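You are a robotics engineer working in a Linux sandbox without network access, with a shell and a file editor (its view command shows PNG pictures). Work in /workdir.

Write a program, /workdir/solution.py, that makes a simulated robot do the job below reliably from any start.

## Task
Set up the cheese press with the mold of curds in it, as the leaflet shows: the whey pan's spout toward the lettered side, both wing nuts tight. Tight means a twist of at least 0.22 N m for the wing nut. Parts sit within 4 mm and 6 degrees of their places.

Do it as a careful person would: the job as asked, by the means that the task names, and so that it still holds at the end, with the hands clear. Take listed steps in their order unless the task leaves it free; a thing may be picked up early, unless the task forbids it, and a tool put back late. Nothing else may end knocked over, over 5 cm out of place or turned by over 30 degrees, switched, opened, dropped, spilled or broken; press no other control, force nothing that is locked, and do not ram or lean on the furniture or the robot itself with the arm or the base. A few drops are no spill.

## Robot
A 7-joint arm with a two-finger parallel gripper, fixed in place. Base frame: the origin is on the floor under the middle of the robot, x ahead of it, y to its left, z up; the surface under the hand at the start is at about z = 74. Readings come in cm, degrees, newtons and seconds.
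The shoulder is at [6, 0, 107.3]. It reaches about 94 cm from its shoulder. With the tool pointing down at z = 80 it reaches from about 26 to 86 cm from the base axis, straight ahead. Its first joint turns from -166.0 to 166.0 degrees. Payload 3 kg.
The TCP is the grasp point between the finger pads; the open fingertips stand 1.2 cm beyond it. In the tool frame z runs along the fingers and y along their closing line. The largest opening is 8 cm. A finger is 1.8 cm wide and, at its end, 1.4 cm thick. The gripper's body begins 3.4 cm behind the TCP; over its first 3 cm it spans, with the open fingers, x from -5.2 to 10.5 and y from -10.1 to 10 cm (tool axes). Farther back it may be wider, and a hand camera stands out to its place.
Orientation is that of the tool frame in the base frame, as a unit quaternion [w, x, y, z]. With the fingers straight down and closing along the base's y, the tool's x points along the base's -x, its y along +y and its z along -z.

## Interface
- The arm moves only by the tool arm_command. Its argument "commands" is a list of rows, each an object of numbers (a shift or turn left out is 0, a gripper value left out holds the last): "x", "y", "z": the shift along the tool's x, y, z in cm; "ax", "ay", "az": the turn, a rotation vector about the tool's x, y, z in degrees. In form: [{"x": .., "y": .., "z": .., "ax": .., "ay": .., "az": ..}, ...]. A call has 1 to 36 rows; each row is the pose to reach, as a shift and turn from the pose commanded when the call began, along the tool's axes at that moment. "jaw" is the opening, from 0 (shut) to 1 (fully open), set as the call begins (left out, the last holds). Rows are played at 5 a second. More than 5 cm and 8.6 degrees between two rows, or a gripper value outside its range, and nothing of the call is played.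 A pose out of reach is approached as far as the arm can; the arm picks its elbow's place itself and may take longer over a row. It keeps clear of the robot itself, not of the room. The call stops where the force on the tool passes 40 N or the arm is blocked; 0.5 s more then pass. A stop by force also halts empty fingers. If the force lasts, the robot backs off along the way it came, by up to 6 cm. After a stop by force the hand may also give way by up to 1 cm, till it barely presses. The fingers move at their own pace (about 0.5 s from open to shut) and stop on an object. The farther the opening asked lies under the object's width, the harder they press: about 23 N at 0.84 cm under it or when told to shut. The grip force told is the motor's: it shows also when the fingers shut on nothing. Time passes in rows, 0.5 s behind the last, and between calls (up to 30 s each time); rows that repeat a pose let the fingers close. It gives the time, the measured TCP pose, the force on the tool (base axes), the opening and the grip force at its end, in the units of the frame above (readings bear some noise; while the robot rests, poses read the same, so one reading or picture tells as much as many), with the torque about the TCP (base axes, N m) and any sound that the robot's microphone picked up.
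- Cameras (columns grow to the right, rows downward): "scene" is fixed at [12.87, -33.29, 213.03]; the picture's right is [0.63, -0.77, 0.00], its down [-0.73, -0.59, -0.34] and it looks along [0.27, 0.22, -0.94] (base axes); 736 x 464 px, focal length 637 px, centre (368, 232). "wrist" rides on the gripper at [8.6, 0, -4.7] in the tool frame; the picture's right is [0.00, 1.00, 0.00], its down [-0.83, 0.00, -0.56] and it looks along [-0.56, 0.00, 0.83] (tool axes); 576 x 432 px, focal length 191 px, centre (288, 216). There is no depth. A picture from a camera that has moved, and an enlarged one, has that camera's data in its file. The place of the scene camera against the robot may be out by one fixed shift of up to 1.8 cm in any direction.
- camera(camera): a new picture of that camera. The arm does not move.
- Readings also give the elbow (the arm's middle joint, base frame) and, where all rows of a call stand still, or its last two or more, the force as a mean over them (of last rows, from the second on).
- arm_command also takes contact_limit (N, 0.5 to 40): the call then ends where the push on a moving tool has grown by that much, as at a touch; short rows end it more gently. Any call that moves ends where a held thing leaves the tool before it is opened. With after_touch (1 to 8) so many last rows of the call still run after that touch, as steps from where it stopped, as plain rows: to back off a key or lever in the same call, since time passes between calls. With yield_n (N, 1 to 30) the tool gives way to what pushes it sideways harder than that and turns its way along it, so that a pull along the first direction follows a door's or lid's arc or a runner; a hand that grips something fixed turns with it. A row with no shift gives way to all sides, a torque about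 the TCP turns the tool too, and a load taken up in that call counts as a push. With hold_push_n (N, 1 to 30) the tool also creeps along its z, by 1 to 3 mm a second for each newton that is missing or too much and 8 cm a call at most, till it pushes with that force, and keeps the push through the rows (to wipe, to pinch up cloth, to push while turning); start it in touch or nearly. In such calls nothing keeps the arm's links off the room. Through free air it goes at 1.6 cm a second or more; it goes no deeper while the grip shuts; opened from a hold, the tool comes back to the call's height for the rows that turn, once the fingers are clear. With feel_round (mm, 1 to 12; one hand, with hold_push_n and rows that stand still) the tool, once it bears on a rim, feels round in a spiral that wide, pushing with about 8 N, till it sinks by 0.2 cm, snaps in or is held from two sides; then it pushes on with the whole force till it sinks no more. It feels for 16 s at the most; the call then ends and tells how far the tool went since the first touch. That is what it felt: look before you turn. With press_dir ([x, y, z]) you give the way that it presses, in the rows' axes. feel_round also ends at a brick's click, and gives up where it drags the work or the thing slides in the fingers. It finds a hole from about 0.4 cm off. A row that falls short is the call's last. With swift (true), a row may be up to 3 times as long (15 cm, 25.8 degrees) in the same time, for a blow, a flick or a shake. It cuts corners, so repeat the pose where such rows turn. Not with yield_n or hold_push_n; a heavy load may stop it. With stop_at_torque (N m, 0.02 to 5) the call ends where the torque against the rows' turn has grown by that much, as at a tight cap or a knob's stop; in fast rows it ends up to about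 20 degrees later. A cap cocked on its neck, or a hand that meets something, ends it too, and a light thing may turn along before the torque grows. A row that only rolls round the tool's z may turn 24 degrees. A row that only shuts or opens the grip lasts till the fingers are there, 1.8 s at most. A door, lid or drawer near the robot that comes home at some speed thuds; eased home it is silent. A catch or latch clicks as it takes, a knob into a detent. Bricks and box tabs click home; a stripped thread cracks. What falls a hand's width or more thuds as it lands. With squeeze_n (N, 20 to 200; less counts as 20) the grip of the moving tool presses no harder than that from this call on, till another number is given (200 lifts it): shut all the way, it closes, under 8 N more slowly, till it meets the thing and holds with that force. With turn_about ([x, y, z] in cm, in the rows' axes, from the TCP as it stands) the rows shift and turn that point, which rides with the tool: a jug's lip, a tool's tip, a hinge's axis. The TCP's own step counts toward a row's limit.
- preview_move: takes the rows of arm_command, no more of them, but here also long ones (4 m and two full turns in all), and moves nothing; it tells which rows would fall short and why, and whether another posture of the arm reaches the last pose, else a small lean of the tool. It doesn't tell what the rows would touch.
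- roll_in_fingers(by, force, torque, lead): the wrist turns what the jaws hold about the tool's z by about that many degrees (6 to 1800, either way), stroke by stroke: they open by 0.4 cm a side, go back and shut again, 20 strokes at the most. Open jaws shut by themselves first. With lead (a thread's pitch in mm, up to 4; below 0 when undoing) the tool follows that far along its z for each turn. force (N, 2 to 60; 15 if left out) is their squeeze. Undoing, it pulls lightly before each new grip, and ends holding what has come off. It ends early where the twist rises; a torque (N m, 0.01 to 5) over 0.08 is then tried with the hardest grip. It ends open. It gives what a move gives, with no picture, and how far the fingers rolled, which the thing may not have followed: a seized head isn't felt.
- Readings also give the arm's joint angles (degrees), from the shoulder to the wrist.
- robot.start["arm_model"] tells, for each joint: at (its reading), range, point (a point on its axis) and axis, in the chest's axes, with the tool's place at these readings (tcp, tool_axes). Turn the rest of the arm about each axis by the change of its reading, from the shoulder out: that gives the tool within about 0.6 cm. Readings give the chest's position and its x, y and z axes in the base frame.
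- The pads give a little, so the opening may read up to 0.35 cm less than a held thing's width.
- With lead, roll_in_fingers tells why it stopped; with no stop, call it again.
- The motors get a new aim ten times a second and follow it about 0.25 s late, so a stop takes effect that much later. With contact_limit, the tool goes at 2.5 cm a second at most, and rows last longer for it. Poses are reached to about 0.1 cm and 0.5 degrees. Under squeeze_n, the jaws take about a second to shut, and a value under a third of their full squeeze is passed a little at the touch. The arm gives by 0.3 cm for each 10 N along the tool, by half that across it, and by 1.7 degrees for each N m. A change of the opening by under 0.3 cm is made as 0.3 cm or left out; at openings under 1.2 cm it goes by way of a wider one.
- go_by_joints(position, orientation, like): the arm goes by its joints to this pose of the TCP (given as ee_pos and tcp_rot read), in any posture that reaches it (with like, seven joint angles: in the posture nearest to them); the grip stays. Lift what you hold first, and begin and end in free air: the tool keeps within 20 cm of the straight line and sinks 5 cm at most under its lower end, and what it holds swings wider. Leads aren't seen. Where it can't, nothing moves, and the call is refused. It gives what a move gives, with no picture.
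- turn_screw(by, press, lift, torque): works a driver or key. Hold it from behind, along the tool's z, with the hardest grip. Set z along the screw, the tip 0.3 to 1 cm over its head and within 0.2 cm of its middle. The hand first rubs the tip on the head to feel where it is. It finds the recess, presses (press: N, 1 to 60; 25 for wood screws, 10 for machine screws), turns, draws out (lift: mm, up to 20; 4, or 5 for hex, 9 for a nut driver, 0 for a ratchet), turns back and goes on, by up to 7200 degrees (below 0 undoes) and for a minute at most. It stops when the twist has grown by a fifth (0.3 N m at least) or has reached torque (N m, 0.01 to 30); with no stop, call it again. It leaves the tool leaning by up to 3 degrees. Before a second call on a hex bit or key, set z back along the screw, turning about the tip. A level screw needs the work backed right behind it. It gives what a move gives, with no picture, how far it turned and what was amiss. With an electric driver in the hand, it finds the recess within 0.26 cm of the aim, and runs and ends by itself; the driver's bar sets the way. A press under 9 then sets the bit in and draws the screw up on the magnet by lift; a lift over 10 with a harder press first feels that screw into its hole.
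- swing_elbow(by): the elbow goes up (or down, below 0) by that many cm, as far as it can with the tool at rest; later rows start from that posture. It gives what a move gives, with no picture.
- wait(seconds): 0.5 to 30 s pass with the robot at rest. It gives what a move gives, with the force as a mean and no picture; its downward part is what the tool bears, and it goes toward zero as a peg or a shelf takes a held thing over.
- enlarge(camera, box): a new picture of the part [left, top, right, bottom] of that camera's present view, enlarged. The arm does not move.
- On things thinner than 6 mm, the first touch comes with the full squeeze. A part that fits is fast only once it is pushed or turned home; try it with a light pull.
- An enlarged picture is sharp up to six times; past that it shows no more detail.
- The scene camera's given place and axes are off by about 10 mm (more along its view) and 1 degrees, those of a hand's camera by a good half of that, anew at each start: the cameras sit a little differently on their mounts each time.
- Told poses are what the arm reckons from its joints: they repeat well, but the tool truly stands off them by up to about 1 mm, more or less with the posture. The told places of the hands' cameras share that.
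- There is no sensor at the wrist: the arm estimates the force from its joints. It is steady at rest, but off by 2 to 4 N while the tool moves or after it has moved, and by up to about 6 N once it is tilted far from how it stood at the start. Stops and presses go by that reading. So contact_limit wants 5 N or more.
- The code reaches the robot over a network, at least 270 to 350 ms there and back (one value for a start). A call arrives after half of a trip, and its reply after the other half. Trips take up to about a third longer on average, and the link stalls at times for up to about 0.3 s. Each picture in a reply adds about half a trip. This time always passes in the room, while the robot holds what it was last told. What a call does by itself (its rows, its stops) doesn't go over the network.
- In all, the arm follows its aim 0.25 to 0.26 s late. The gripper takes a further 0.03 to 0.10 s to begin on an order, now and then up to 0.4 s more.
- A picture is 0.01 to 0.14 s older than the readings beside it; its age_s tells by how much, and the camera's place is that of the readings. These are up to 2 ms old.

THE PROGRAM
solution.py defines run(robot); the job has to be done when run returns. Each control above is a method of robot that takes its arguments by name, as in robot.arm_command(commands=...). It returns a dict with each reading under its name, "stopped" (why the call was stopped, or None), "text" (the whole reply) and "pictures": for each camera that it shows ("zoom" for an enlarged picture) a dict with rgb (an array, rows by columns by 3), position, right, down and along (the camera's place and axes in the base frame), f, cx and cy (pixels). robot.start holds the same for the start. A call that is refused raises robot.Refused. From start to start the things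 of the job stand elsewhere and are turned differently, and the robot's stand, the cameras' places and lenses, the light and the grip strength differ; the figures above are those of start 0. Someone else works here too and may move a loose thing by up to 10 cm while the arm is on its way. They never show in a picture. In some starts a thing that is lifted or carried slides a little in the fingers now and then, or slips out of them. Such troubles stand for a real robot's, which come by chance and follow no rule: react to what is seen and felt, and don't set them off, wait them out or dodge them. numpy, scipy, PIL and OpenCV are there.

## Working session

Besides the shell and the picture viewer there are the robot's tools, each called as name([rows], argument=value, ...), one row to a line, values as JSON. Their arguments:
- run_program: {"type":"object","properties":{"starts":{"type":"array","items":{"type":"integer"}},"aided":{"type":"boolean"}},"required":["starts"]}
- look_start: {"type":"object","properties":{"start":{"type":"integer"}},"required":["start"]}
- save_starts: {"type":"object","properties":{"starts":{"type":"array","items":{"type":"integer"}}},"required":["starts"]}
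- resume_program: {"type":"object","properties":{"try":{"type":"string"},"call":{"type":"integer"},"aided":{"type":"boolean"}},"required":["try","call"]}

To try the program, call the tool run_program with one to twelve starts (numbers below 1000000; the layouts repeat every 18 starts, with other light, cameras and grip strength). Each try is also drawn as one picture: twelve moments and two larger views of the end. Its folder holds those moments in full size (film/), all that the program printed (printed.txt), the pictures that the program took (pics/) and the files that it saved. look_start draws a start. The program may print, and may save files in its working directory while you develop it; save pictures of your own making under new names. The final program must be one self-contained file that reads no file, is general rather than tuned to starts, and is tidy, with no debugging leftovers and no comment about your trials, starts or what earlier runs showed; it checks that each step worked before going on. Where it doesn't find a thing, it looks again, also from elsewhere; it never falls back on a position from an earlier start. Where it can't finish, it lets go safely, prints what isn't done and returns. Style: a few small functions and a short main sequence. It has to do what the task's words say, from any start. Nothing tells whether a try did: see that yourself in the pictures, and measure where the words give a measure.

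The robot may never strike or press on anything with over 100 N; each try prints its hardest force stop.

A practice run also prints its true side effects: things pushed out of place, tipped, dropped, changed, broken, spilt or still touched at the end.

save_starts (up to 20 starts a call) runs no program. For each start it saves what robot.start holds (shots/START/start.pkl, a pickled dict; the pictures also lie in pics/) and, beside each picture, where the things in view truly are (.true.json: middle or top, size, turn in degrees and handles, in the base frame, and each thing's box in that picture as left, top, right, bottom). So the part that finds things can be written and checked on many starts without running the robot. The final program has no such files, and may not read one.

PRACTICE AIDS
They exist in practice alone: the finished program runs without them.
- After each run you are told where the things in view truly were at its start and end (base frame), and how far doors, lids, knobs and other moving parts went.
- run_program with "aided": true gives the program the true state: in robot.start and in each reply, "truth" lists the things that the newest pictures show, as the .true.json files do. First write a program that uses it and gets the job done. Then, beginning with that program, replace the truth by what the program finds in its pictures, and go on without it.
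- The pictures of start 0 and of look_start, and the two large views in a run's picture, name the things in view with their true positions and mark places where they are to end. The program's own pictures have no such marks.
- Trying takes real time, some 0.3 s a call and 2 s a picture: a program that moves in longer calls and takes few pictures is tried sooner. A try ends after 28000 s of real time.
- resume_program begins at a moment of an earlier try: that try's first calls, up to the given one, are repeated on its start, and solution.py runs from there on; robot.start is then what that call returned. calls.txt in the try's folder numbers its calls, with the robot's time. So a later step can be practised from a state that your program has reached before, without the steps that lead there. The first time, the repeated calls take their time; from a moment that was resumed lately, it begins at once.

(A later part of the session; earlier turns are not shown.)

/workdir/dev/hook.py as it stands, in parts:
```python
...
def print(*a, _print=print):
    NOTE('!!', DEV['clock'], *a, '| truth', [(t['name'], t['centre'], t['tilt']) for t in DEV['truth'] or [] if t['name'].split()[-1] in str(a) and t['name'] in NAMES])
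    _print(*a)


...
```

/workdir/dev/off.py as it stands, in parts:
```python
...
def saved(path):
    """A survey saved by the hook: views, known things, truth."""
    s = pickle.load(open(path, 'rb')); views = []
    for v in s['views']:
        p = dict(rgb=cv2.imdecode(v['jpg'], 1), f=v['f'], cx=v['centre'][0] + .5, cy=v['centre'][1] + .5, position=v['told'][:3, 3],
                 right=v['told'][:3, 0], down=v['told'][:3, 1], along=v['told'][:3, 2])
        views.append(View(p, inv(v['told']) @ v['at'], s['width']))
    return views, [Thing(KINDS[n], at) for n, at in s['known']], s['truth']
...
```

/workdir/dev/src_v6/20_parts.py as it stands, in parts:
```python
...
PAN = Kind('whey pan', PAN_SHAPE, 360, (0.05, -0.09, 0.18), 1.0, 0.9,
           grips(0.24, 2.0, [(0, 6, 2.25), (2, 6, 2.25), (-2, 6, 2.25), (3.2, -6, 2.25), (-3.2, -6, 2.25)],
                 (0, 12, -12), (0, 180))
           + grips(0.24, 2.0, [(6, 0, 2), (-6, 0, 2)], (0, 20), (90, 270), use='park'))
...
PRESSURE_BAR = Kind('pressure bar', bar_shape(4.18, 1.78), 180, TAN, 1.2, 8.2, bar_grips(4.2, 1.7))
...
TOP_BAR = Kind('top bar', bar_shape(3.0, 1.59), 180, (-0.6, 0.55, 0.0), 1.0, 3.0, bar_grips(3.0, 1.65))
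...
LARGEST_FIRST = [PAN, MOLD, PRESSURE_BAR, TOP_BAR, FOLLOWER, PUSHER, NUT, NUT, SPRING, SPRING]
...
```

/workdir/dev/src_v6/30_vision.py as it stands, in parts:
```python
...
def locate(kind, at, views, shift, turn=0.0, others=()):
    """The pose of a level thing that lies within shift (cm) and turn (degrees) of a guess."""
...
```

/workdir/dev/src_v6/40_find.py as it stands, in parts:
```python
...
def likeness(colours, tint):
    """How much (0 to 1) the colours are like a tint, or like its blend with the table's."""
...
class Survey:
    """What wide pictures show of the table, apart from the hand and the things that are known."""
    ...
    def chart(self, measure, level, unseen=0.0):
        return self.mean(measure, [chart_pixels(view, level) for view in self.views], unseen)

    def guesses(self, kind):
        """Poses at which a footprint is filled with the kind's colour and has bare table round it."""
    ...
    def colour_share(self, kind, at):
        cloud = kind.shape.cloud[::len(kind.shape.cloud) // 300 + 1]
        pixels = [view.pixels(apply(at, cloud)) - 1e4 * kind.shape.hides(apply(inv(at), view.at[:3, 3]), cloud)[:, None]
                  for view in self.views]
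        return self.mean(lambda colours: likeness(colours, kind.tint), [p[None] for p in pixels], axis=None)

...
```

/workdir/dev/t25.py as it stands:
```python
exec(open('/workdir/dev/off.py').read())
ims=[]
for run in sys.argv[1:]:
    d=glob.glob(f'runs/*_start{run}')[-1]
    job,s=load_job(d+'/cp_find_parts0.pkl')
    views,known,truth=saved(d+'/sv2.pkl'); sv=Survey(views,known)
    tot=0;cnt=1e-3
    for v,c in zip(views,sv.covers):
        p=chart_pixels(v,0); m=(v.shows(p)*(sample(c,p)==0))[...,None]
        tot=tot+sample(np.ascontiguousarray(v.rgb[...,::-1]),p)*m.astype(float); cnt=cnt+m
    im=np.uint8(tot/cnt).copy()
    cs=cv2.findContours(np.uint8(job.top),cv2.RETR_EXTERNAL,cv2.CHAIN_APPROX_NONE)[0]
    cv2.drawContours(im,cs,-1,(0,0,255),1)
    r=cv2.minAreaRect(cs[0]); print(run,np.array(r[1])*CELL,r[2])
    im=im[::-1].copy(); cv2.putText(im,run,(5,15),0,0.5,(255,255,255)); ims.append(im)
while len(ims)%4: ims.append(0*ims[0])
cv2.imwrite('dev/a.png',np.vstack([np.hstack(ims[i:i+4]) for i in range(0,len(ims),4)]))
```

```bash
cd /workdir; sed -n 1,300p dev/src/60_steps.py
```

```text
# ---------------------------------------------------------------- what is where

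SAFE, LEEWAY = TABLE + 29.0, 4.0
HELD, SLID = np.array([0.06, 0.04, 0.06, 0.7, 0.7, 0.7]), np.array([0.4, 0.05, 0.4, 1.0, 6.0, 1.5])


class Bench:
    """The things on the table as far as they are known, and the looks that keep them known."""

    def __init__(self, robot):
        self.arm, self.chain = Arm(robot), Chain(robot.start)
        self.things, self.press, self.scenery, self.top = [], None, np.zeros((0, 3)), None
        self.held, self.hold, self.last_seen, self.refuted = None, None, {}, []

    def obstacles(self, without=None, axis=None):
        points = np.vstack([self.scenery] + [apply(t.at, t.kind.shape.cloud) for t in self.things if t is not without])
        if axis is not None:
            points = points[np.linalg.norm(points[:, :2] - axis[:2, 3], axis=1) > 0.7]
        return cKDTree(points)

    def others(self, thing, shift=np.eye(4)):
        """What may hide a thing; with shift, as it would stand if the press had moved so."""
        if self.held:
            self.held.at = self.arm.at @ self.hold
        return [(t.kind.shape, shift @ t.at if t.seated else t.at) for t in self.things
                if t is not thing and (t is self.held or apart(t.at, thing.at) < 25)]

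    def bulk(self, at):
        """Points that line the hand and its load at a pose."""
        load = [apply(self.hold, self.held.kind.shape.points)] if self.held else []
        return apply(at, np.vstack([hand_balls(8.0)[:, :3], *load]))

    def leeway(self, tools):
        """How far the hand and its load stay from the walls at each pose, as far as that matters."""
        gaps = cKDTree(self.scenery).query([self.bulk(at) for at in tools], distance_upper_bound=LEEWAY)[0]
        return np.minimum(gaps.min(axis=1), LEEWAY)

    def aloft(self, at, swivel=0.0):
        """The pose over another at which the hand and its load pass over everything, and its joint angles."""
        at = raised(at, max(SAFE - self.bulk(at)[:, 2].min(), 0))
        outward = unit(at[:2, 3] - SHOULDER) * np.sign(np.hypot(*at[:2, 3]) - 55)
        tools = np.array([pose(*-back * outward) @ at for back in range(0, 20, 2)])
        joints, margin = self.chain.solve(tools, np.full(len(tools), swivel))
        k = np.argmax(self.leeway(tools) + (margin > 4) * (joints[:, 3] > 38))
        return tools[k], joints[k]

    def rise(self):
        up = self.aloft(self.arm.at)[0]
        if up[2, 3] > self.arm.at[2, 3] + 0.5:
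            self.arm.go(up)

    def travel(self, at, swivel=0.0):
        """Up and across, to the air over a pose."""
        arm = self.arm
        self.rise()
        goal, joints = self.aloft(at, swivel)
        paths = [arm.arc(goal, joints[6], bow) for bow in (0, 8, 16, 24)]
        arm.glide(max(paths, key=lambda path: self.leeway(path).min()))
        while abs(arm.joints[2] - swivel) > 10:
            before = arm.joints[2]
            arm.swing(goal, self.chain.solve(goal[None], [before + np.clip(swivel - before, -30, 30)])[0][0])
            if abs(arm.joints[2] - swivel) > abs(before - swivel) - 5:
                break

    def lookout(self, azimuth, radius=38, height=48, twist=0):
        self.travel(unpolar([azimuth, radius, TABLE + height, twist, 0, 0]))
        return self.arm.panorama()

    def find_press(self):
        for azimuth in 30, 0, 60:
            self.press = Survey([self.lookout(azimuth)], []).find(PRESS, 0.3)
            if self.press and self.calibrate():
                self.things.append(self.press)
                return
        raise Trouble('the press is not to be seen')

    def calibrate(self):
        """Sees the press from all round, which gives its pose and the error of the camera's mount."""
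        press, views, fits = self.press, [], []
        for turn, lean, height in ((-90, 20, 34), (-90, 0, 31), (0, 0, 32), (0, 25, 34), (45, 0, 41), (90, 0, 31),
                                   (90, 20, 34), (170, 0, 32)):
            self.travel(tool_pose(*press.at[:2, 3], TABLE + height, bearing(press.at)[0] + 180 + turn, lean))
            views.append(self.arm.look(press.points, 2.0))
        at, mount = search(PRESS.shape, press.at, views, [2, 2, 0, 0, 0, 5], 0.4), self.arm.mount.copy()
        for reach in 1.2, 0.5:
            at = fit(PRESS.shape, at, views, [2, 2, 0, 0, 0, 5], reach, mount=mount)[0]
        for turn in 0, 180:
            start = search(PRESS.shape, at @ pose(rz=turn), views, [0.2, 0.6, 0, 0, 0, 0], 0.1)
            fits.append(fit(PRESS.shape, start, views, [1, 1, 0, 0, 0, 3], 0.4, mount=mount) + (mount.copy(),))
        press.at, quality, mount = max(fits, key=lambda f: f[1])
        if quality > 0.5:
            self.arm.mount = mount
        return quality > 0.5

    def find_parts(self):
        survey = Survey([self.lookout(bearing(self.press.at)[0] + aside) for aside in (32, 0, -32)], self.things)
        found = [survey.find(LEAFLET, 0.3)] + [survey.find(kind) for kind in LARGEST_FIRST]
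        self.things += [thing for thing in found if thing]
        self.scenery, self.top = survey.scenery(), survey.top & ~survey.clutter()
        for kind in dict.fromkeys(LARGEST_FIRST):
            self.loose(kind)

    def loose(self, kind):
        """The parts of a kind that are not yet seated, once those that are missing have been looked for."""
        for _ in range(LARGEST_FIRST.count(kind) - sum(t.kind.name == kind.name for t in self.things)):
            self.things += filter(None, [self.seek(kind)])
        return [t for t in self.things if t.kind.name == kind.name and not t.seated]

    def seek(self, kind):
        """Looks for a part where it was seen last, then all over the table, then for one that lies on something."""
        last = self.last_seen.get(kind.name, self.press.at)
        (azimuth, radius), (ahead, over_press) = bearing(last), bearing(self.press.at)
        fallen, surveys = [other for other in FALLEN if other.upright is kind and kind.name in self.last_seen], []
        for lookout in ((azimuth, np.clip(radius - 6, 38, 66), 38), (ahead + 32,), (ahead - 32,), (ahead, over_press),
                        *[(ahead, over_press, 44, twist) for twist in (90, -90, 170)]):
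            surveys.append(Survey([self.lookout(*lookout)], self.things, self.top))
            if thing := surveys[-1].find(kind, 0.45, fallen, self.refuted):
                if thing.kind is LYING_MOLD:
                    self.check_ends(thing)
                askew = repeats(thing, self.refuted) and self.seek_askew(thing.kind, thing.at)
                return askew or thing
        seats = [(self.press.at @ pose(x, 0, z), kind.entry) for other, x, z in STEPS if other is kind]
        hints = (survey.find_askew(kind, self.things, at) for survey in surveys for _, at in survey.guesses(kind)[:3])
        for place in itertools.chain(seats, [(on_table(last),)], ((on_table(hint.at),) for hint in hints if hint)):
            if thing := self.seek_askew(kind, *place):
                return thing

    def seek_askew(self, kind, place, *height):
        azimuth, radius = bearing(place)
        views = [self.lookout(azimuth, np.clip(radius, 38, 66), 36, twist) for twist in (-90, 0, 90)]
        return Survey(views, [], self.top).find_askew(kind, self.things, place, *height)

    def check_ends(self, thing):
        """Sees a lying mold from both ends, since from above its mouth looks like its bottom."""
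        ends, views = [thing.at, thing.at @ pose(rz=180)], []
        for at in ends:
            self.travel(at @ tool_pose(0, 7, 30, 90))
            views.append(self.arm.look(thing.points, 3.0))
        found = [locate(thing.kind, at, views, 2.0, 12, self.others(thing)) for at in ends]
        NOTE(' ends', [f[1] for f in found])
        thing.at = max(found, key=lambda f: f[1])[0]

    def forget(self, thing):
        self.things.remove(thing)
        self.last_seen[thing.kind.name] = thing.at

    def refute(self, thing, why):
        self.things.remove(thing)
        self.refuted.append(thing)
        self.last_seen.setdefault(thing.kind.name, thing.at)
        return Trouble(f'the {thing.kind.name} {why}')

    def sight(self, thing, shift, turn, least=0.5):
        """Looks at a resting thing anew; it has to be about where it was."""
        view = self.arm.look(thing.points, shift + 0.5)
        at, quality = locate(thing.kind, thing.at, [view], shift, turn, self.others(thing))
        if quality < least:
            raise self.refute(thing, 'is not where it was')
        thing.at = at

    def check_spout(self, pan):
        """The pan is square but for its spout, so that is looked for on all four sides."""
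        sides = [pan.at @ pose(rz=turn) for turn in (0, 90, 180, 270)]
        view = self.arm.look(np.vstack([apply(at, SPOUT.points) for at in sides]))
        found = [fit(SPOUT, at, [view], 0.1 * LEVEL, 0.15, self.others(pan) + [(PAN_SHAPE, at)])[1] for at in sides]
        NOTE('spout', np.array(found))
        if np.argmax(found):
            pan.at = sides[np.argmax(found)]
            raise Trouble("the whey pan's spout is on another side")

    def fit_press(self, at):
        view, others = self.arm.look(apply(at, PRESS.shape.points)), self.others(self.press, at @ inv(self.press.at))
        if len(view.edges(PRESS.shape, at, others)[0]) < 80:
            return at, 0.0
        return fit(PRESS.shape, at, [view], [0.1, 0.1, 0, 0, 0, 0.4], 0.25, others)

    def check_press(self):
        """Follows the press, and what is on it, if it has been nudged or moved. Gives whether it was seen."""
        press = self.press
        at, quality = self.fit_press(press.at)
        if 0 < quality < 0.65:
            load = [(self.held.kind.shape, self.held.at)] if self.held else []
            moved = self.fit_press(locate(PRESS, press.at, [self.arm.look()], 11, 25, load)[0])
            at, quality = max((at, quality), moved, key=lambda f: f[1])
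        if quality > 0.5:
            shift = at @ inv(press.at)
            for thing in [press] + [t for t in self.things if t.seated]:
                thing.at = shift @ thing.at
        return quality > 0.5

    def inspect(self):
        """Measures how the part sits in the fingers. A slide must fit clearly better, most of all a level one."""
        arm, thing = self.arm, self.held
        shape, others = thing.kind.shape, self.others(thing)
        view = arm.look(thing.points)
        at, quality = fit(shape, thing.at, [view], HELD * thing.kind.settle, 0.3, others, view.tool)
        slid = search(shape, thing.at, [view], [0.9, 0, 0.9, 0, 14, 0], 0.15, others, view.tool)
        slid, better = fit(shape, slid, [view], SLID, 0.3, others, view.tool)
        slide = unpose(pose(*-view.tool[:3, 3]) @ slid @ inv(thing.at) @ pose(*view.tool[:3, 3]))
        if better > quality + 0.04 + 0.4 * np.linalg.norm(slide[:2]) + 0.02 * np.linalg.norm(slide[3:]):
            at, quality = slid, better
        if quality < 0.25 or not arm.holds:
            raise Trouble(f'the {thing.kind.name} is not in the fingers as it was')
        self.hold = inv(view.tool) @ at


# ---------------------------------------------------------------- taking and placing

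NUDGES = [(0, 0), (0, 0), (1, 0), (-1, 0), (0, 1), (0, -1)]


class Handling(Bench):
    def __init__(self, robot):
        super().__init__(robot)
        self.tried, self.opening = collections.Counter(), 8.0

    def seat(self, step):
        kind, x, z = step
        seat = self.press.at @ pose(x, 0, z)
        if kind in (FOLLOWER, PUSHER):
            seat[:2, 3] = next(t for t in self.things if t.kind is (MOLD if kind is FOLLOWER else FOLLOWER)).at[:2, 3]
        return pose(*seat[:3, 3], rz=bearing(seat)[0] + 70) if kind is NUT else seat

    def stance(self, kind, grip, at, obstacles):
        return best_stance(self.chain, [at @ pose(rz=turn) @ grip.at for turn in kind.turns()], grip, obstacles)

    def plan(self, thing, seat=None):
        """The cheapest way to take a thing and seat it; without a stance at the seat it has to be parked first."""
        kind, best = thing.kind, Plan(np.inf, thing)
        around, around_seat = self.obstacles(thing), self.obstacles(thing, seat)
        for cost, grip in sorted(((g.cost + self.tried[g], g) for g in kind.grips), key=lambda pair: pair[0]):
            if cost >= best.cost:
                break
            pick, put = self.stance(kind, grip, thing.at, around), None
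            if grip.use == 'rake':
                raked = apply(grip.drawn(pick.at) @ thing.at, kind.shape.cloud)
                if around.query(raked)[0].min() < 1:
                    continue
            if grip.use == 'tip':
                cost += self.stance(kind, grip, thing.at @ kind.tipped(grip.release), around).cost
            if grip.use == 'seat' and seat is not None and cost + pick.cost < best.cost:
                put = self.stance(kind, grip, seat, around_seat)
                put = put if put.cost < PARKING else None
            cost += pick.cost + (put.cost if put else PARKING)
            if cost < best.cost:
                best = Plan(cost, thing, grip, pick, put)
        return best

    def choose(self, step):
        """The plan for a step's part or, if that cannot be reached, for moving its nearest neighbour away."""
        loose = self.loose(step[0])
        if not loose:
            raise Trouble(f'the {step[0].name} is not to be seen')
        plan = min((self.plan(thing, self.seat(step)) for thing in loose), key=lambda p: p.cost)
        neighbours = [t for t in self.things if t.kind.grips and not t.seated and 0 < apart(t.at, plan.thing.at) < 22]
        for neighbour in sorted(neighbours, key=lambda t: apart(t.at, plan.thing.at)):
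            plan = plan if plan.grip else self.plan(neighbour)
        if not plan.grip:
            raise self.refute(loose[0], 'cannot be reached')
        return plan

    def reach(self, plan):
        """Brings the open fingers down round a part, which is checked on the way for having been moved."""
        arm, thing, grip = self.arm, plan.thing, plan.grip
        thing.at, self.opening = plan.pick.at @ inv(grip.at), grip.opening
        self.travel(plan.pick.at, plan.pick.swivel)
        arm.fingers(self.opening)
        self.sight(thing, 1.5, 12, 0.4)
        if thing.kind is PAN:
            self.check_spout(thing)
        self.tried[grip] += 1
        back = grip.drawn(plan.pick.at, grip.use != 'rake')
        arm.sink(raised(back @ thing.at @ grip.at, 6))
        self.sight(thing, 0.5, 4, 0.55)
        arm.sink(raised(back @ thing.at @ grip.at, 0 if back[:2, 3].any() else 2.5))
        arm.sink(thing.at @ grip.at, 8)

    def rake(self, plan):
        """Draws a bar that lies too far out to be gripped nearer, with a finger behind it."""
        arm, begin = self.arm, self.arm.at
        arm.move(plan.grip.drawn(begin) @ begin, 2.5, contact_limit=9)
        plan.thing.at = pose(*(arm.at - begin)[:2, 3] * 0.9) @ plan.thing.at
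        self.tried[plan.grip] -= 1
        arm.go(plan.grip.drawn(begin, -0.1) @ arm.at, 4)

    def grasp(self, plan):
        arm, thing, grip = self.arm, plan.thing, plan.grip
        arm.fingers(0, squeeze_n=thing.kind.squeeze)
        if abs(arm.width - grip.width) > min(0.45, grip.width / 2):
            raise self.refute(thing, 'is not between the fingers')
        self.tried[grip] -= 1

    def tip(self, plan):
        """Stands up a fallen part that would swing in the fingers if its edge left the table."""
        arm, thing, grip = self.arm, plan.thing, plan.grip
        self.grasp(plan)
        self.forget(thing)
        angles = np.linspace(thing.kind.angle, grip.release, 31)[1:]
```

```bash
cd /workdir; sed -n 300,570p dev/src/60_steps.py; cat dev/off.py; python3 dev/t25.py 111
```

```text
        angles = np.linspace(thing.kind.angle, grip.release, 31)[1:]
        path = [thing.at @ thing.kind.tipped(angle) @ grip.at for angle in angles]
        arm.play([unpose(inv(arm.at) @ at) for at in path], contact_limit=15)

    def lift(self, plan):
        arm, thing, grip = self.arm, plan.thing, plan.grip
        self.grasp(plan)
        self.held, self.hold = thing, inv(arm.at) @ thing.at
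        arm.go(raised(arm.at, 3), 6)
        self.inspect()
        if grip.use == 'turn':
            thing.kind, self.hold = grip.becomes or thing.kind.upright, self.hold @ inv(thing.kind.tipped(grip.release))

    def over(self, place, height):
        """The tool's pose that brings the held part over a place, turned as little as its symmetry allows."""
        turn, period = heading((inv(place) @ self.arm.at @ self.hold)[:2, 0]), self.held.kind.period
        return raised(place, height) @ pose(rz=turn - wrap(turn, period) if period else turn) @ inv(self.hold)

    def lower(self, place, height, depth=0.3):
        """Lets the held part down from a height till it bears on something. Gives how far over the place that is."""
        arm = self.arm
        arm.sink(self.over(place, height))
        arm.move(self.over(place, -depth), 2.0, contact_limit=7)
        if not arm.holds:
            raise Trouble(f'the {self.held.kind.name} left the fingers')
        return (arm.at @ self.hold)[2, 3] - place[2, 3]

    def let_go(self, place):
        arm, thing = self.arm, self.held
        thing.at = place @ pose(rz=heading((inv(place) @ arm.at @ self.hold)[:2, 0]))
        arm.fingers(self.opening)
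        self.held = None

    def park(self):
        """Sets the held part down where it has room and is easy to take. One that had a fall is then sought anew."""
        thing, kind, obstacles = self.held, self.held.kind, self.obstacles(self.held)
        outline = kind.shape.cloud[::len(kind.shape.cloud) // 60 + 1]
        inland = ~widened(~self.top, (np.abs(outline[:, :2]).max() + 5) / CELL) & (AWAY > 42) & (AWAY < 68)
        places = [pose(*xy, TABLE, rz=turn) for xy in CHART[::8, ::8][inland[::8, ::8]] for turn in kind.turns(45)]
        rooms = [obstacles.query(apply(at, outline) * [1, 1, 0] + [0, 0, TABLE + 1])[0].min() for at in places]
        best, place, stance = np.inf, None, None
        for n, k in enumerate(np.argsort(rooms)[:-150:-1]):
            if rooms[k] < 1 or n >= 24 and best < PARKING:
                break
            now = self.stance(kind, Grip(inv(self.hold), 0, self.opening), raised(places[k], 0.6), obstacles)
            later = self.stance(kind, kind.grips[0], places[k], obstacles)
            if now.cost + min(later.cost, PARKING) < best:
                best, place, stance = now.cost + min(later.cost, PARKING), places[k], now
        if not stance:
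            raise Trouble(f'there is no room to set the {kind.name} down')
        self.travel(stance.at, stance.swivel)
        self.lower(place, 2.5, 0.0)
        self.let_go(place)
        if kind.name in self.last_seen:
            self.forget(thing)

    def carry(self, plan):
        """Brings the held part over the press and sees where that stands, from aside if the part hides it."""
        self.travel(plan.put.at, plan.put.swivel)
        self.inspect()
        above, seen = self.arm.at, self.check_press()
        for aside in sorted((above @ pose(y=y) for y in (12, -12)), key=lambda at: abs(bearing(at)[1] - 50)):
            if not seen:
                self.arm.go(aside)
                seen = self.check_press()
                self.arm.go(above)
        if not seen:
            raise Trouble('the press is not to be seen')

    def put(self, step):
        arm, thing, kind = self.arm, self.held, self.held.kind
        for nudge in NUDGES:
            arm.sink(self.over(self.seat(step), kind.entry + 1.5))
            self.check_press()
            self.inspect()
            rest = self.lower(pose(*0.2 * arm.at[:2, :2] @ nudge) @ self.seat(step), kind.entry + 0.5)
            NOTE('seat', kind.name, rest)
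            if rest < 0.45:
                break
            arm.go(raised(arm.at, kind.entry + 1 - rest), 4)
        else:
            raise Trouble(f'the {kind.name} does not go into its place')
        self.let_go(self.seat(step))
        arm.go(raised(arm.at, 5), 8)
        self.check_press()
        self.sight(thing, 0.5, 4, 0.45)
        off = unpose(inv(self.seat(step)) @ thing.at)
        if np.linalg.norm(off[:2]) > (0.45 if kind is SPRING else 0.3) or abs(wrap(off[5], kind.period or 1)) > 4:
            raise Trouble(f'the {kind.name} sits beside its place')
        thing.seated = True

    def recover(self, step=None):
        """Frees the hand. A part that has left it over its seat is first looked for there."""
        arm, thing = self.arm, self.held
        if thing:
            arm.fingers(0)
            thing.at = arm.at @ self.hold
            if arm.holds:
                self.park()
            elif step and thing.kind is step[0] and apart(thing.at, self.seat(step)) < 3:
                self.let_go(self.seat(step))
            else:
                self.held = None
                self.forget(thing)
        arm.fingers(self.opening)
        self.rise()


# ---------------------------------------------------------------- the job

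ATTEMPTS = 16           # at each step
TIGHT = 0.3             # N m: the twist asked for, with a margin for the error of its reading
FORK = 3.0              # the opening at which the fingers' edges drive a nut's wings
SNUG = TABLE + 21.95    # under this height a nut is about to meet the top bar


class Job(Handling):
    def rod_top(self, x):
        """Measures a rod's end from two sides; the wrist ends wound back for the first turn of the nut."""
        arm, tip, views = self.arm, self.press.at @ pose(x, 0, ROD_TOP), []
        for twist in -20, 160:
            arm.roll_to(twist)
            views.append(arm.look(apply(tip, [(0, 0, 0), (0, 0, -1)]), 0.8))
        tip = search(ROD_END, tip, views, [0.4, 0.4, 0, 0, 0, 0], 0.1)
        tip, quality = fit(ROD_END, tip, views, [0.3, 0.3, 0.2, 0, 0, 0], 0.15)
        if quality < 0.45:
            raise Trouble("the rod's end is not to be seen")
        return tip

    def start_nut(self, step):
        """Sets the held nut on its rod's end, into which it sinks a little, and gives it its first turn."""
        arm, nut = self.arm, self.held
        for nudge in NUDGES:
            arm.sink(self.over(self.seat(step), ROD_TOP - step[2] + 2.0))
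            tip = self.rod_top(step[1])
            self.inspect()
            place = pose(*tip[:2, 3], tip[2, 3] - 0.6, rz=heading((arm.at @ self.hold)[:2, 0]))
            rest = self.lower(pose(*0.15 * arm.at[:2, :2] @ nudge) @ place, 1.0)
            NOTE('seat', nut.kind.name, rest)
            if rest < 0.25:
                break
            arm.go(raised(arm.at, 1.5), 4)
        else:
            raise Trouble('the wing nut does not go onto its rod')
        arm.screw(arm.twist + 60, 12)
        self.let_go(place)
        self.sight_nut(nut)
        nut.seated = True

    def sight_nut(self, nut):
        view = self.arm.look(nut.points)
        at = search(NUT.shape, nut.at, [view], [0.4, 0.4, 0, 0, 0, 90], 0.1)
        at, quality = fit(NUT.shape, at, [view], [0.1, 0.1, 0.1, 0, 0, 5], 0.2)
        if quality < 0.4:
            raise Trouble('a wing nut is not on its rod')
        nut.at = at

    def straddle(self, nut):
        """Brings the open fingers round a nut on its rod, with the wrist wound back."""
        arm, azimuth = self.arm, bearing(nut.at)[0]
        if not near(pose(*arm.at[:3, 3]), pose(*nut.at[:3, 3]), 3, 1):
            self.travel(tool_pose(*nut.at[:3, 3], azimuth + 270))
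            arm.fingers(self.opening)
            self.check_press()
            self.sight_nut(nut)
            arm.sink(tool_pose(*nut.at[:3, 3] + [0, 0, 2], azimuth + 270))
        self.sight_nut(nut)
        twist = (heading(nut.at[:2, 0]) - azimuth - 10) % 180 - 15
        arm.roll_to(twist)
        arm.go(tool_pose(*nut.at[:3, 3] + [0, 0, 2], azimuth + 180 + twist), 4)

    def turn_nut(self, nut):
        """Gives a nut up to half a turn, with the fingers as a fork. Gives whether it is tight."""
        arm = self.arm
        self.straddle(nut)
        arm.fingers(FORK)
        free = arm.torque
        if arm.screw(arm.twist + 60, 12 if nut.at[2, 3] > SNUG else 3):
            for _ in range(12):
                if arm.torque < free + 2 * TIGHT:
                    arm.play([(0, 0, 0, 0, 0, 1)] * 2)
        wound = arm.torque
        arm.fingers(self.opening)
        NOTE('twist', wound - arm.torque, nut.at[2, 3])
        return wound - arm.torque > TIGHT

    def run_down(self, nut):
        """Screws a nut down to just over the top bar, so that neither nut tips the bars."""
        for _ in range(20):
            if nut.at[2, 3] < SNUG + PITCH / 2:
                return True
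            if self.turn_nut(nut) and nut.at[2, 3] > SNUG + PITCH:
                raise Trouble('a wing nut jams on its rod')
        nut.seated = False
        raise Trouble('a wing nut does not take its thread')

    def tighten(self):
        """Tightens the nuts in turn, till each one is still tight after the other."""
        tight = []
        for nut in [t for t in self.things if t.kind is NUT] * 12:
            tight.append(self.turn_nut(nut))
            if tight[-3:] == [True] * 3:
                return True
        return False

    def install(self, step):
        """Takes a step of the leaflet one move further. Gives whether it is done."""
        kind = step[0]
        thing = next((t for t in self.things if t.kind is kind and t.seated and apart(t.at, self.seat(step)) < 3), None)
        if not thing:
            plan = self.choose(step)
            self.reach(plan)
            if plan.grip.use in ('rake', 'tip'):
                (self.rake if plan.grip.use == 'rake' else self.tip)(plan)
                return False
            self.lift(plan)
            if not plan.put:
                self.park()
                return False
            self.carry(plan)
            (self.start_nut if kind is NUT else self.put)(step)
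            thing = plan.thing
        return kind is not NUT or self.run_down(thing)

    def insist(self, action, failure, *step):
        """Repeats an action till it is done, and frees the hand in between."""
        for attempt in range(ATTEMPTS):
            try:
                if attempt:
                    self.recover(*step)
                if action(*step):
                    return
            except Trouble as trouble:
                print(f'Again: {trouble}.')
        raise Trouble(failure)

    def withdraw(self):
        """Leaves the hand empty and clear. A part that finds no better place is set down right where it is."""
        arm = self.arm
        with contextlib.suppress(Trouble):
            self.recover()
        if self.held:
            lowest = apply(arm.at @ self.hold, self.held.kind.shape.points)[:, 2].min()
            arm.move(raised(arm.at, TABLE - lowest), 2.5, contact_limit=7)
            self.let_go(arm.at @ self.hold)
        with contextlib.suppress(Trouble):
            self.travel(unpolar([bearing(arm.at)[0], 40, TABLE + 45, 0, 0, 0]))


def run(robot):
    job = Job(robot)
    try:
        job.find_press()
        job.find_parts()
        for step in STEPS:
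            job.insist(job.install, f'the {step[0].name} is not in its place', step)
        job.insist(job.tighten, 'the wing nuts are not tight')
        print('The press is set up and both wing nuts are tight.')
    except Trouble as trouble:
        print(f'Not done: {trouble}.')
    job.withdraw()
"""Offline access to the sources."""
import glob, pickle, json, os, sys
exec(''.join(open(f).read() for f in sorted(glob.glob('/workdir/dev/src/*.py'))))
def NOTE(*a): pass
np.set_printoptions(precision=2, suppress=True, linewidth=200)
NAMES = {'cheese press': PRESS, 'whey pan': PAN, 'cheese mold': MOLD, 'follower disc': FOLLOWER, 'pusher block': PUSHER,
         'pressure bar': PRESSURE_BAR, 'press spring': SPRING, 'top bar': TOP_BAR, 'wing nut': NUT}
KINDS = {k.name: k for k in NAMES.values()}
def true_pose(t):
    at = pose(*t['centre'][:2], t['foot_top_z'][0], rz=t['yaw'])
    return at @ pose(0, {'cheese press': -0.25, 'whey pan': 1.65}.get(t['name'], 0))
def load_job(path):
    s = pickle.load(open(path, 'rb'))
    job = Job.__new__(Job)
    job.chain = Chain(s['start']); job.scenery = s['scenery']; job.held = None; job.hold = s['hold']
    job.things = [Thing(KINDS[n], at, seated) for n, at, seated in s['things']]
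    job.press = next(t for t in job.things if t.kind is PRESS)
    return job, s
def picture(run, n):
    """The n-th picture (from 1) that the program took."""
    f = [x for x in sorted(glob.glob(f'/workdir/runs/{run}*/pics/*.png')) if '/000_' not in x][n - 1]
    p = json.load(open(f[:-4] + '.json')); p['rgb'] = cv2.imread(f)[..., ::-1].copy()
    return p
def fits(run):
    out = []
    with open(glob.glob(f'/workdir/runs/{run}*/fits.pkl')[0], 'rb') as f:
        while True:
            try: out.append(pickle.load(f))
            except EOFError: return out
def overlay(view, items, colour=(0, 255, 0)):
    im = np.ascontiguousarray(view.rgb[..., ::-1]).copy()
    for shape, at, others in items:
        pts, _ = view.edges(shape, at, others, 250)
        for u, v in view.pixels(apply(at, pts)):
            cv2.circle(im, (int(u * 16), int(v * 16)), 12, colour, -1, cv2.LINE_AA, 4)
    return im
def survey(path):
    data, truth = pickle.load(open(path, 'rb'))
    uniq = []
    for t in truth:
        if not any(u['name'] == t['name'] and np.linalg.norm(np.subtract(u['centre'], t['centre'])) < 1 for u in uniq): uniq.append(t)
    return [View(p, np.eye(4), 8.0) for p in data], uniq
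KINDS['leaflet'] = LEAFLET
KINDS.update({k.name + str(n): k for n, k in enumerate(FALLEN)})
def saved(path):
    """A survey saved by the hook: views, known things, truth."""
    s = pickle.load(open(path, 'rb')); views = []
    for v in s['views']:
        p = dict(rgb=cv2.imdecode(v['jpg'], 1), f=v['f'], cx=v['centre'][0] + .5, cy=v['centre'][1] + .5, position=v['told'][:3, 3],
                 right=v['told'][:3, 0], down=v['told'][:3, 1], along=v['told'][:3, 2])
        views.append(View(p, inv(v['told']) @ v['at'], s['width']))
    return views, [Thing(KINDS[n], at) for n, at in s['known']], s['truth']
def load_job(path):
    s = pickle.load(open(path, 'rb'))
    job = Job.__new__(Job)
    job.chain = Chain(s['start']); job.scenery = s['scenery'].astype(float); job.held = None; job.hold = s['hold']
    job.top = np.unpackbits(s['top'])[:AWAY.size].reshape(AWAY.shape) > 0
    job.things = [Thing(KINDS[n], at, seated) for n, at, seated in s['things']]
    job.press = next(t for t in job.things if t.kind is PRESS); job.tried = collections.Counter(); job.last_seen = {}; job.refuted = []
    return job, s
def plot_job(job, path, extra=()):
    im = np.dstack([job.top * 80] * 3).astype(np.uint8); im = cv2.resize(im, None, fx=2, fy=2)
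    for pts, c in [(job.scenery, (0, 0, 255))] + [(apply(t.at, t.kind.shape.cloud), (0, 255, 0)) for t in job.things] + [(p, (255, 255, 0)) for p in extra]:
        ij = ((pts[:, :2] - CHART[0, 0]) / CELL * 2).astype(int); ij = ij[(ij >= 0).all(1) & (ij < im.shape[1::-1]).all(1)]; im[ij[:, 1], ij[:, 0]] = c
    cv2.imwrite(path, im[::-1])
def picture(run, n):
    fs = sorted((x for x in glob.glob(f'/workdir/runs/{run}*/pics/*.png') if '/000_' not in x), key=lambda x: int(os.path.basename(x).split('_')[0]))
    f = fs[n - 1]
    p = json.load(open(f[:-4] + '.json')); p['rgb'] = cv2.imread(f)[..., ::-1].copy()
    return p
def crops(items, path='/workdir/dev/a.png', half=3.5, size=280, cols=2):
    ims = []
    for run, n, shape in items:
        f = [f for f in fits(run) if f['n'] == n][0]
        v = View(picture(run, n), f['mount'], f['width'])
        mid = apply(f['at'], shape.points.mean(0)); c = v.pixels(mid); s = int(v.scale(mid) * half)
        cut = lambda im: cv2.resize(cv2.getRectSubPix(np.ascontiguousarray(im), (2 * s, 2 * s), (float(c[0]), float(c[1]))), (size, size), interpolation=cv2.INTER_CUBIC)
        ims.append(np.hstack([cut(v.rgb[..., ::-1]), cut(overlay(v, [(shape, f['at'], ())]))]))
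    while len(ims) % cols: ims.append(0 * ims[0])
    cv2.imwrite(path, np.vstack([np.hstack(ims[i:i + cols]) for i in range(0, len(ims), cols)]))
111 [ 70.71 132.09] 45.0
```

View /workdir/dev/a.png

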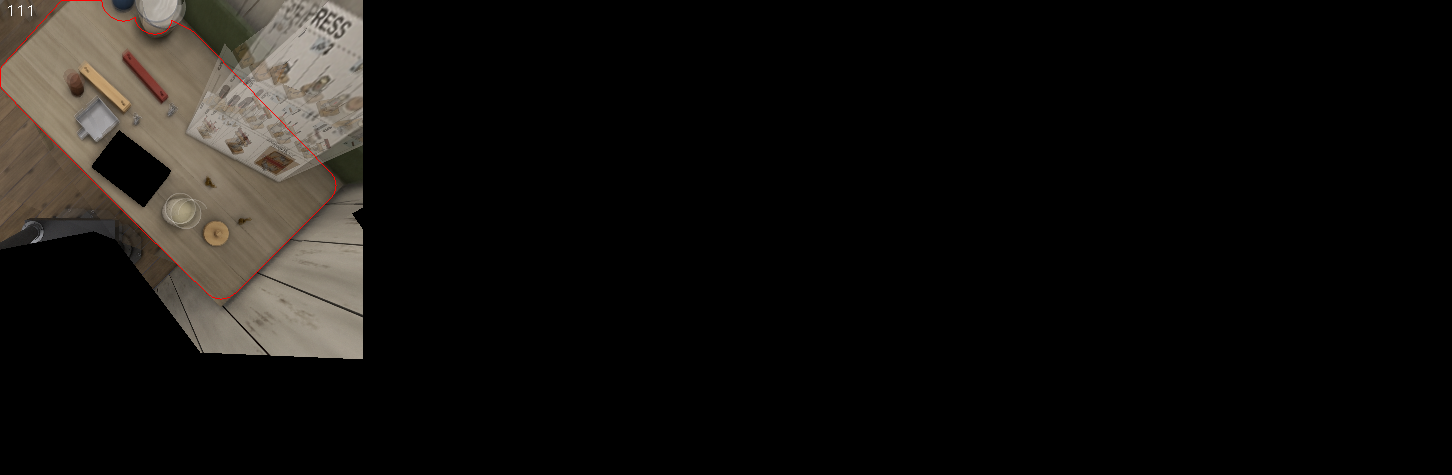

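```bash
cd /workdir; d=$(ls -d runs/051_start111); head -c 3000 $d/log.txt; cat > dev/t30.py <<'EOF'
exec(open('/workdir/dev/off.py').read())
d=glob.glob(f'runs/*_start{sys.argv[1]}')[-1]
views,known,truth=saved(d+'/sv2.pkl'); sv=Survey(views,known)
print([(t['name'],np.round(t['centre'],1)) for t in truth])
for kind in dict.fromkeys(LARGEST_FIRST):
    g=sv.guesses(kind)
    print(kind.name,[(round(float(v),2),np.round(at[:2,3])) for v,at in g[:4]])
    for v,at in g[:2]:
        shift = 1.0 + 0.4 * kind.level
        turn = 7 if kind.shape.high[0] > 5 and not kind.upright else 30
        a,q=locate(kind,at,sv.views,shift,turn,sv.known)
        print('   ',a[:2,3],q,sv.colour_share(kind,a))
ims=[np.uint8(255*sv.chart(bareness,0))]+[np.uint8(255*sv.chart(lambda c: likeness(c,k.tint),k.level)) for k in (PAN,PRESSURE_BAR,TOP_BAR)]
cv2.imwrite('dev/a.png',np.hstack([i[::-1] for i in ims]))
EOF
python3 dev/t30.py 111; cat dev/hook.py
```

```text
   #1 2s arm 8 [  3.57  -4.25 -16.94   0.34   0.09 -30.34]  -> [ 38.95  19.02 122.02] F [ 0.3 -0.9  0. ] M [ 0.17 -0.01 -0.23] w 8.01 0.2 [ 34 -32  -3 128  -2  84   2]  
 SURVEY 1
 FIND press  [21.98 40.97] -37 err 0.29
   #9 14s arm 16 [ 3.7  27.44 13.9  -9.25 18.72 50.56]  -> [ 21.99  40.87 108.06] F [-0.5 -1.2  1.2] M [ 0.09  0.05 -0.11] w 8.01 0.1 [ 41 -19  19 136  28  68  67]  
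   #10 16s go_ 0   -> [ 22.01  40.98 107.99] F [-0.7 -1.4  0.6] M [-0.04 -0.15 -0.14] w 8.01 0.1 [ 62 -18  -1 137  22  65  72]  
   #12 18s arm 6 [ -1.14   0.     2.8    0.03 -20.28   0.28]  -> [ 22.1   40.86 105.02] F [ 0.  -0.6  0.7] M [ 0.05 -0.09  0.04] w 8.01 0.1 88  
   #14 23s arm 20 [ -0.01   0.06  -0.94  -0.13   0.07 -90.39]  -> [ 22.14  40.96 105.9 ] F [ 0.1 -1.  -0.4] M [ 0.15  0.2  -0.23] w 8.01 0.1 [ 71 -18  -3 140  -1  58   1]  
   #16 26s arm 6 [ 0.04  0.02 -2.09 -0.1  24.82 -0.07]  -> [ 22.12  40.9  108.  ] F [-0.3 -0.3  1.3] M [ 0.03  0.   -0.08] w 8.01 0.1 0  
   #18 30s arm 15 [  2.93  -0.03  -6.32   9.56 -23.68 -44.16]  -> [ 22.12  40.91 114.92] F [-0.2 -0.9 -0.1] M [-0.09 -0.05 -0.13] w 8.01 0.1 [ 76 -22  -6 130  -2  72 -44]  
   #20 34s arm 10 [  0.01  -0.03   9.99   0.08   0.22 -44.76]  -> [ 22.16  40.94 104.95] F [-1.7 -0.6  3.2] M [ 0.04 -0.21 -0.1 ] w 8.01 0.0 [ 80 -17 -12 140  -4  56 -87]  
   #21 35s go_ 0   -> [ 22.06  40.93 104.93] F [-1.   0.6  0.4] M [-0.01 -0.06 -0.04] w 8.01 0.1 [ 69 -17   0 141   0  56 -90]  
   #23 38s arm 6 [ 0.05 -0.04 -3.01  0.01 20.01 -0.12]  -> [ 22.13  40.93 108.03] F [ 1.8 -0.6  0.4] M [0.06 0.22 0.08] w 8.01 0.1 -75  
   #25 43s arm 21 [ -0.71  -0.     1.94  14.02 -16.77 -78.89]  -> [ 22.19  40.95 105.91] F [-0.6 -1.7  1.1] M [ 0.12  0.02 -0.2 ] w 8.01 0.1 [  77  -18   -8  140   -3   58 -168]  
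 fit p15 cheese press q 0.87 at [21.88 41.37 74.  ] tilt 0.0 moved [-0.32 -0.14  0.    0.    0.    0.57] err [-0.27  0.17  0.  ] -0.6 true tilt 0 mount [0.24 0.05 0.93 0.44 0.41 0.69]
 fit p15 cheese press q 0.88 at [21.88 41.37 74.  ] tilt 0.0 moved [-0.   -0.    0.    0.    0.   -0.01] err [-0.27  0.17  0.  ] -0.6 true tilt 0 mount [0.26 0.1  0.94 0.52 0.39 0.67]
 fit p15 cheese press q 0.88 at [21.88 41.37 74.  ] tilt 0.0 moved [ 0.    0.    0.    0.    0.   -0.01] err [-0.27  0.17  0.  ] -0.6 true tilt 0 mount [0.26 0.11 0.94 0.54 0.39 0.67]
 fit p15 cheese press q 0.54 at [21.88 41.36 74.  ] tilt 0.0 moved [-0.    0.01  0.    0.    0.   -0.1 ] err [-0.27  0.16  0.  ] 179.3 true tilt 0 mount [0.24 0.12 0.96 0.59 0.4  0.77]
> find_parts
   #27 53s arm 29 [-15.25 -18.   -16.    -0.07   0.1  137.71]  -> [ -1.09  37.3  121.93] F [-0.8 -0.9  1.8] M [ 0.07  0.14 -0.27] w 8.01 0.0 [ 63 -38  27 128  16  87 -16]  
   #28 55s go_ 0   -> [ -1.08  37.25 121.92] F [-0.2  0.7 -0.2] M [-0.25  0.01  0.08] w 8.01 0.0 [ 98 -32   2 128   1  84  -2]  
   #36 61s arm 9 [  5.83 -20.1   -0.11   0.28   0.19  32.18]  -> [ 19.71  35.33 122.08] F [-2.  -1.4  1. ] M [ 0.14 -0.27  0.06] w 8.01 0.0 [ 82 -33 -10 128  -6  84   6]  
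   #37 62s go[('cheese press', array([22.3, 41.4, 85.5])), ('whey pan', array([ 7.9, 59.4, 75. ])), ('cheese mold', array([40.3, 24.9, 78.1])), ('follower disc', array([56. , 16.5, 75.6])), ('pusher block', array([ 0.9, 73.4, 76.2])), ('pressure bar', array([12.1, 73.2, 74.9])), ('press spring', array([24.5, 60.4, 75.7])), ('press spring', array([38. , 64.2, 75.7])), ('top bar', array([27.8, 77.9, 74.8])), ('wing nut', array([66.8, 21.4, 75.2])), ('wing nut', array([53.3, 36.6, 75.2]))]
whey pan [(0.88, array([ 8., 61.])), (0.78, array([ 9., 61.])), (0.78, array([ 8., 61.])), (0.71, array([ 7., 60.]))]
    [ 8.89 60.72] 0.4409772455692291 0.82113117
    [ 8.91 60.72] 0.4121156930923462 0.78592616
mold [(0.44, array([49., 56.])), (0.34, array([32., 97.])), (0.31, array([38., 25.])), (0.3, array([56., 51.]))]
    [51.38 57.89] 0.29060420393943787 0.77977234
    [30.83 97.65] 0.1644984483718872 0.48721817
pressure bar [(0.77, array([12., 74.])), (0.44, array([17., 70.])), (0.37, array([ 7., 80.])), (0.37, array([ 9., 76.]))]
    [11.93 73.34] 0.4019329845905304 0.65337133
    [15.15 70.38] 0.2900358736515045 0.4899792
top bar [(0.88, array([28., 78.])), (0.46, array([31., 74.])), (0.4, array([25., 81.]))]
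    [27.44 77.56] 0.3895170986652374 0.63239056
    [30.15 74.46] 0.33380430936813354 0.5428758
follower disc [(0.92, array([56., 17.])), (0.38, array([18., 70.])), (0.37, array([11., 76.]))]
    [55.37 16.5 ] 0.6225129961967468 0.84723467
    [16.92 68.29] 0.17465125024318695 0.5360983
pusher block [(0.49, array([ 0., 74.]))]
    [ 0.75 73.74] 0.4347911775112152 0.5481601
wing nut [(0.57, array([53., 36.])), (0.54, array([66., 21.]))]
    [52.85 36.48] 0.461741179227829 0.64924985
    [66.1  21.36] 0.6829125285148621 0.67617846
spring [(0.85, array([38., 64.])), (0.82, array([24., 60.])), (0.61, array([ 3., 55.])), (0.56, array([ 2., 61.]))]
    [37.88 64.24] 0.7641836474923527 0.8050512
    [24.27 60.37] 0.7018794031704173 0.73740894


# ================================================================ development only
import pickle, time, base64, traceback
np.set_printoptions(precision=2, suppress=True, linewidth=200)
DEV = dict(all={}, calls=0, pics=0, truth=None, robot=None, job=None, clock=0)
NAMES = {'cheese press': PRESS, 'whey pan': PAN, 'cheese mold': MOLD, 'follower disc': FOLLOWER, 'pusher block': PUSHER,
         'pressure bar': PRESSURE_BAR, 'press spring': SPRING, 'top bar': TOP_BAR, 'wing nut': NUT}


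def NOTE(*a):
    with open('log.txt', 'a') as f:
        f.write(' '.join(str(round(float(v), 2) if isinstance(v, (float, np.floating)) else v) for v in a) + '\n')


def true_pose(t):
    at = pose(*t['centre'][:2], t['foot_top_z'][0], rz=t['yaw'])
    return at @ pose(0, {'cheese press': -0.25, 'whey pan': 1.65}.get(t['name'], 0))


class Spy:
    def __init__(self, robot):
        self._r, self.start, self.Refused = robot, robot.start, robot.Refused
        DEV['truth'] = robot.start.get('truth')

    def __getattr__(self, name):
        def call(**k):
            try:
                r = getattr(self._r, name)(**k)
            except self._r.Refused as e:
                NOTE('   REFUSED', name, e)
                raise
            DEV['calls'] += 1
            if r.get('truth'):
                DEV['truth'] = r['truth']
                DEV['all'].update({(t['name'], *np.round(t['centre'][:2])): t for t in r['truth']})
            if r.get('pictures'):
                DEV['pics'] += 1
                for p in r['pictures'].values():
                    p['n'] = DEV['pics']
            if 'ee_pos' in r:
                DEV['clock'], DEV['width'] = r['clock'], r['grip_width']
                o = {a: (round(b, 2) if isinstance(b, float) else b) for a, b in k.items() if a not in ('commands', 'position', 'orientation', 'like')}
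                d = np.array(list(k['commands'][-1].values())) if 'commands' in k else ''
                NOTE(f"   #{DEV['calls']} {r['clock']:.0f}s", name[:3], len(k.get('commands', [])), d, o or '', '->', np.array(r['ee_pos']), 'F', np.array(r['contact_force']).round(1),
                     'M', np.array(r['moment']), 'w', r['grip_width'], r['finger_force'], np.round(r['joint angles']).astype(int) if name == 'go_by_joints' or len(k.get('commands', [])) > 7 else round(r['joint angles'][6]),
                     (r['stopped'] or '').replace('the force on the tool changed by as much as was asked', 'TOUCH')[:60], [l for l in r['text'].split('\n') if ':' not in l[:45] or 'sound' in l or 'heard' in l] or '')
            return r
        return call


_view_init = View.__init__
def _vi(self, picture, mount, opening):
    _view_init(self, picture, mount, opening)
    self.n = picture.get('n', 0)
View.__init__ = _vi


def overlay(view, items, name):
    im = np.ascontiguousarray(view.rgb[..., ::-1]).copy()
    for shape, at, others in items:
        pts, _ = view.edges(shape, at, others, 250)
        for u, v in view.pixels(apply(at, pts)):
            cv2.circle(im, (int(u * 16), int(v * 16)), 12, (0, 255, 0), -1, cv2.LINE_AA, 4)
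    cv2.imwrite(name, im)


_fit = fit
def fit(shape, at, views, spread=LEVEL, reach=0.3, others=(), pivot=None, mount=None):
    now, q = _fit(shape, at, views, spread, reach, others, pivot, mount)
    if DEV.get('quiet'):
        return now, q
    name = next((n for n, k in NAMES.items() if k.shape is shape or any(f.name == k.name and f.shape is shape for f in FALLEN)), 'other')
    ts = [t for t in DEV['truth'] or [] if t['name'] == name]
    err = ''
    if ts:
        t = min(ts, key=lambda t: np.linalg.norm(true_pose(t)[:3, 3] - now[:3, 3]))
        err = ('err', now[:3, 3] - true_pose(t)[:3, 3], round(wrap(heading(now[:2, 0]) - t['yaw'], NAMES[name].period or 1e-9), 1), 'true tilt', t['tilt'])
    p = at if pivot is None else pivot
    NOTE(f' fit p{views[-1].n}', name, 'q', q, 'at', now[:3, 3], 'tilt', np.degrees(np.arccos(min(1, now[2, 2]))), 'moved', unpose(inv(p) @ now @ inv(at) @ p), *err,
         *(('mount', unpose(mount)) if mount is not None else ()))
    DEV['ov'] = DEV.get('ov', 0) + 1
    with open('fits.pkl', 'ab') as f:
        pickle.dump(dict(name=name, at=now, n=views[-1].n, width=DEV.get('width', 8), mount=inv(views[-1].told) @ views[-1].at, spread=spread, pivot=p, q=q), f)
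    if DEV.get('overlays', q < 0.55): overlay(views[-1], [(shape, now, others)], f"ov{views[-1].n:03d}_{DEV['ov']:03d}_{name.split()[-1]}.jpg")
    return now, q


_sinit = Survey.__init__
def _si(self, views, known, *top):
    DEV['sv'] = DEV.get('sv', 0) + 1
    pickle.dump(dict(views=[dict(jpg=cv2.imencode('.png', v.rgb)[1], told=v.told, at=v.at, f=v.f, centre=v.centre) for v in views], width=DEV.get('width', 8),
                     known=[(t.kind.name, t.at) for t in known], truth=list(DEV['all'].values())), open(f"sv{DEV['sv']}.pkl", 'wb'))
    NOTE(' SURVEY', DEV['sv'])
    _sinit(self, views, known, *top)
Survey.__init__ = _si
_find = Survey.find
def find(self, kind, *a):
    DEV['quiet'] = True
    thing = _find(self, kind, *a)
    DEV['quiet'] = False
    ts = [true_pose(t) for t in DEV['truth'] or [] if NAMES.get(t['name']) is kind]
    NOTE(' FIND', kind.name, f'LYING{FALLEN.index(thing.kind)}' if thing and thing.kind is not kind else '', *((thing.at[:2, 3], round(heading(thing.at[:2, 0])), 'err', min([np.linalg.norm(t[:2, 3] - thing.at[:2, 3]) for t in ts] + [99.0])) if thing else ('NONE',)), *(['TRUE', [(t['centre'], t['tilt']) for t in DEV['truth'] or [] if NAMES.get(t['name']) is kind], 0] if len(a) > 1 else []))
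    return thing
Survey.find = find


def print(*a, _print=print):
    NOTE('!!', DEV['clock'], *a, '| truth', [(t['name'], t['centre'], t['tilt']) for t in DEV['truth'] or [] if t['name'].split()[-1] in str(a) and t['name'] in NAMES])
    _print(*a)


def logged(name):
    inner = getattr(Job, name)
    def outer(self, *a):
        NOTE('>', name, *[f'{x.thing.kind.name} g{x.thing.kind.grips.index(x.grip)} {x.grip.use} cost {x.cost:.1f} sw {x.pick.swivel}' if isinstance(x, Plan) else x.name if isinstance(x, Kind) else '' for x in a])
        r = inner(self, *a)
        if name in ('find_parts', 'put', 'start_nut', 'run_down'):
            checkpoint(self, name + str(sum(t.seated for t in self.things)))
        return r
    setattr(Job, name, outer)
for _n in 'find_parts run_down reach rake tip park put start_nut recover seek tighten turn_nut withdraw'.split():
    if hasattr(Job, _n): logged(_n)


def checkpoint(job, tag):
    state = dict(mount=job.arm.mount, bias=job.arm.bias, scenery=job.scenery.astype(np.float16), top=np.packbits(job.top), things=[(t.kind.name + (str(FALLEN.index(t.kind)) if t.kind in FALLEN else ''), t.at, t.seated) for t in job.things],
                 held=job.things.index(job.held) if job.held else None, hold=job.hold, calls=DEV['calls'], at=job.arm.at, opening=job.opening,
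                 start={k: v for k, v in job.arm.robot.start.items() if k in ('arm_model', 'chest position')}, f=job.arm.lens['f'])
    pickle.dump(state, open(f'cp_{tag}.pkl', 'wb'))
    NOTE('== checkpoint', tag, 'call', DEV['calls'], 'clock', DEV['clock'], 'real', round(time.time() - DEV['t0']))


def restore(robot, blob):
    s = pickle.loads(base64.b64decode(blob))
    reading = robot.wait(seconds=0.5)
    robot.start = {**reading, **s['start'], 'pictures': robot.camera(camera='wrist')['pictures']}
    job = Job(robot)
    job.arm.mount[:], job.arm.bias, job.scenery, job.hold = s['mount'], s['bias'], s['scenery'].astype(float), s['hold']
    job.top, job.opening = np.unpackbits(s['top'])[:AWAY.size].reshape(AWAY.shape) > 0, s['opening']
    kinds = {k.name: k for k in [*NAMES.values(), LEAFLET]}
    kinds.update({k.name + str(n): k for n, k in enumerate(FALLEN)})
    job.things = [Thing(kinds[n], at, seated) for n, at, seated in s['things']]
    job.press = next(t for t in job.things if t.kind is PRESS)
    job.held = None if s['held'] is None else job.things[s['held']]
    return job


_run = run
def run(robot):
    DEV['t0'] = time.time()
    robot = Spy(robot)
    try:
        main(robot)
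    except Exception:
        NOTE('!! CRASH', traceback.format_exc())
        print('CRASH', traceback.format_exc()[-120:])
    pickle.dump(DEV['truth'], open('truth_end.pkl', 'wb'))


def carry_on(job, steps=STEPS, tighten=True):
    try:
        for step in steps:
            job.insist(job.install, f'the {step[0].name} is not in its place', step)
        if tighten:
            job.insist(job.tighten, 'the wing nuts are not tight')
        print('DONE')
    except Trouble as trouble:
        print(f'Not done: {trouble}.')
    job.withdraw()
```

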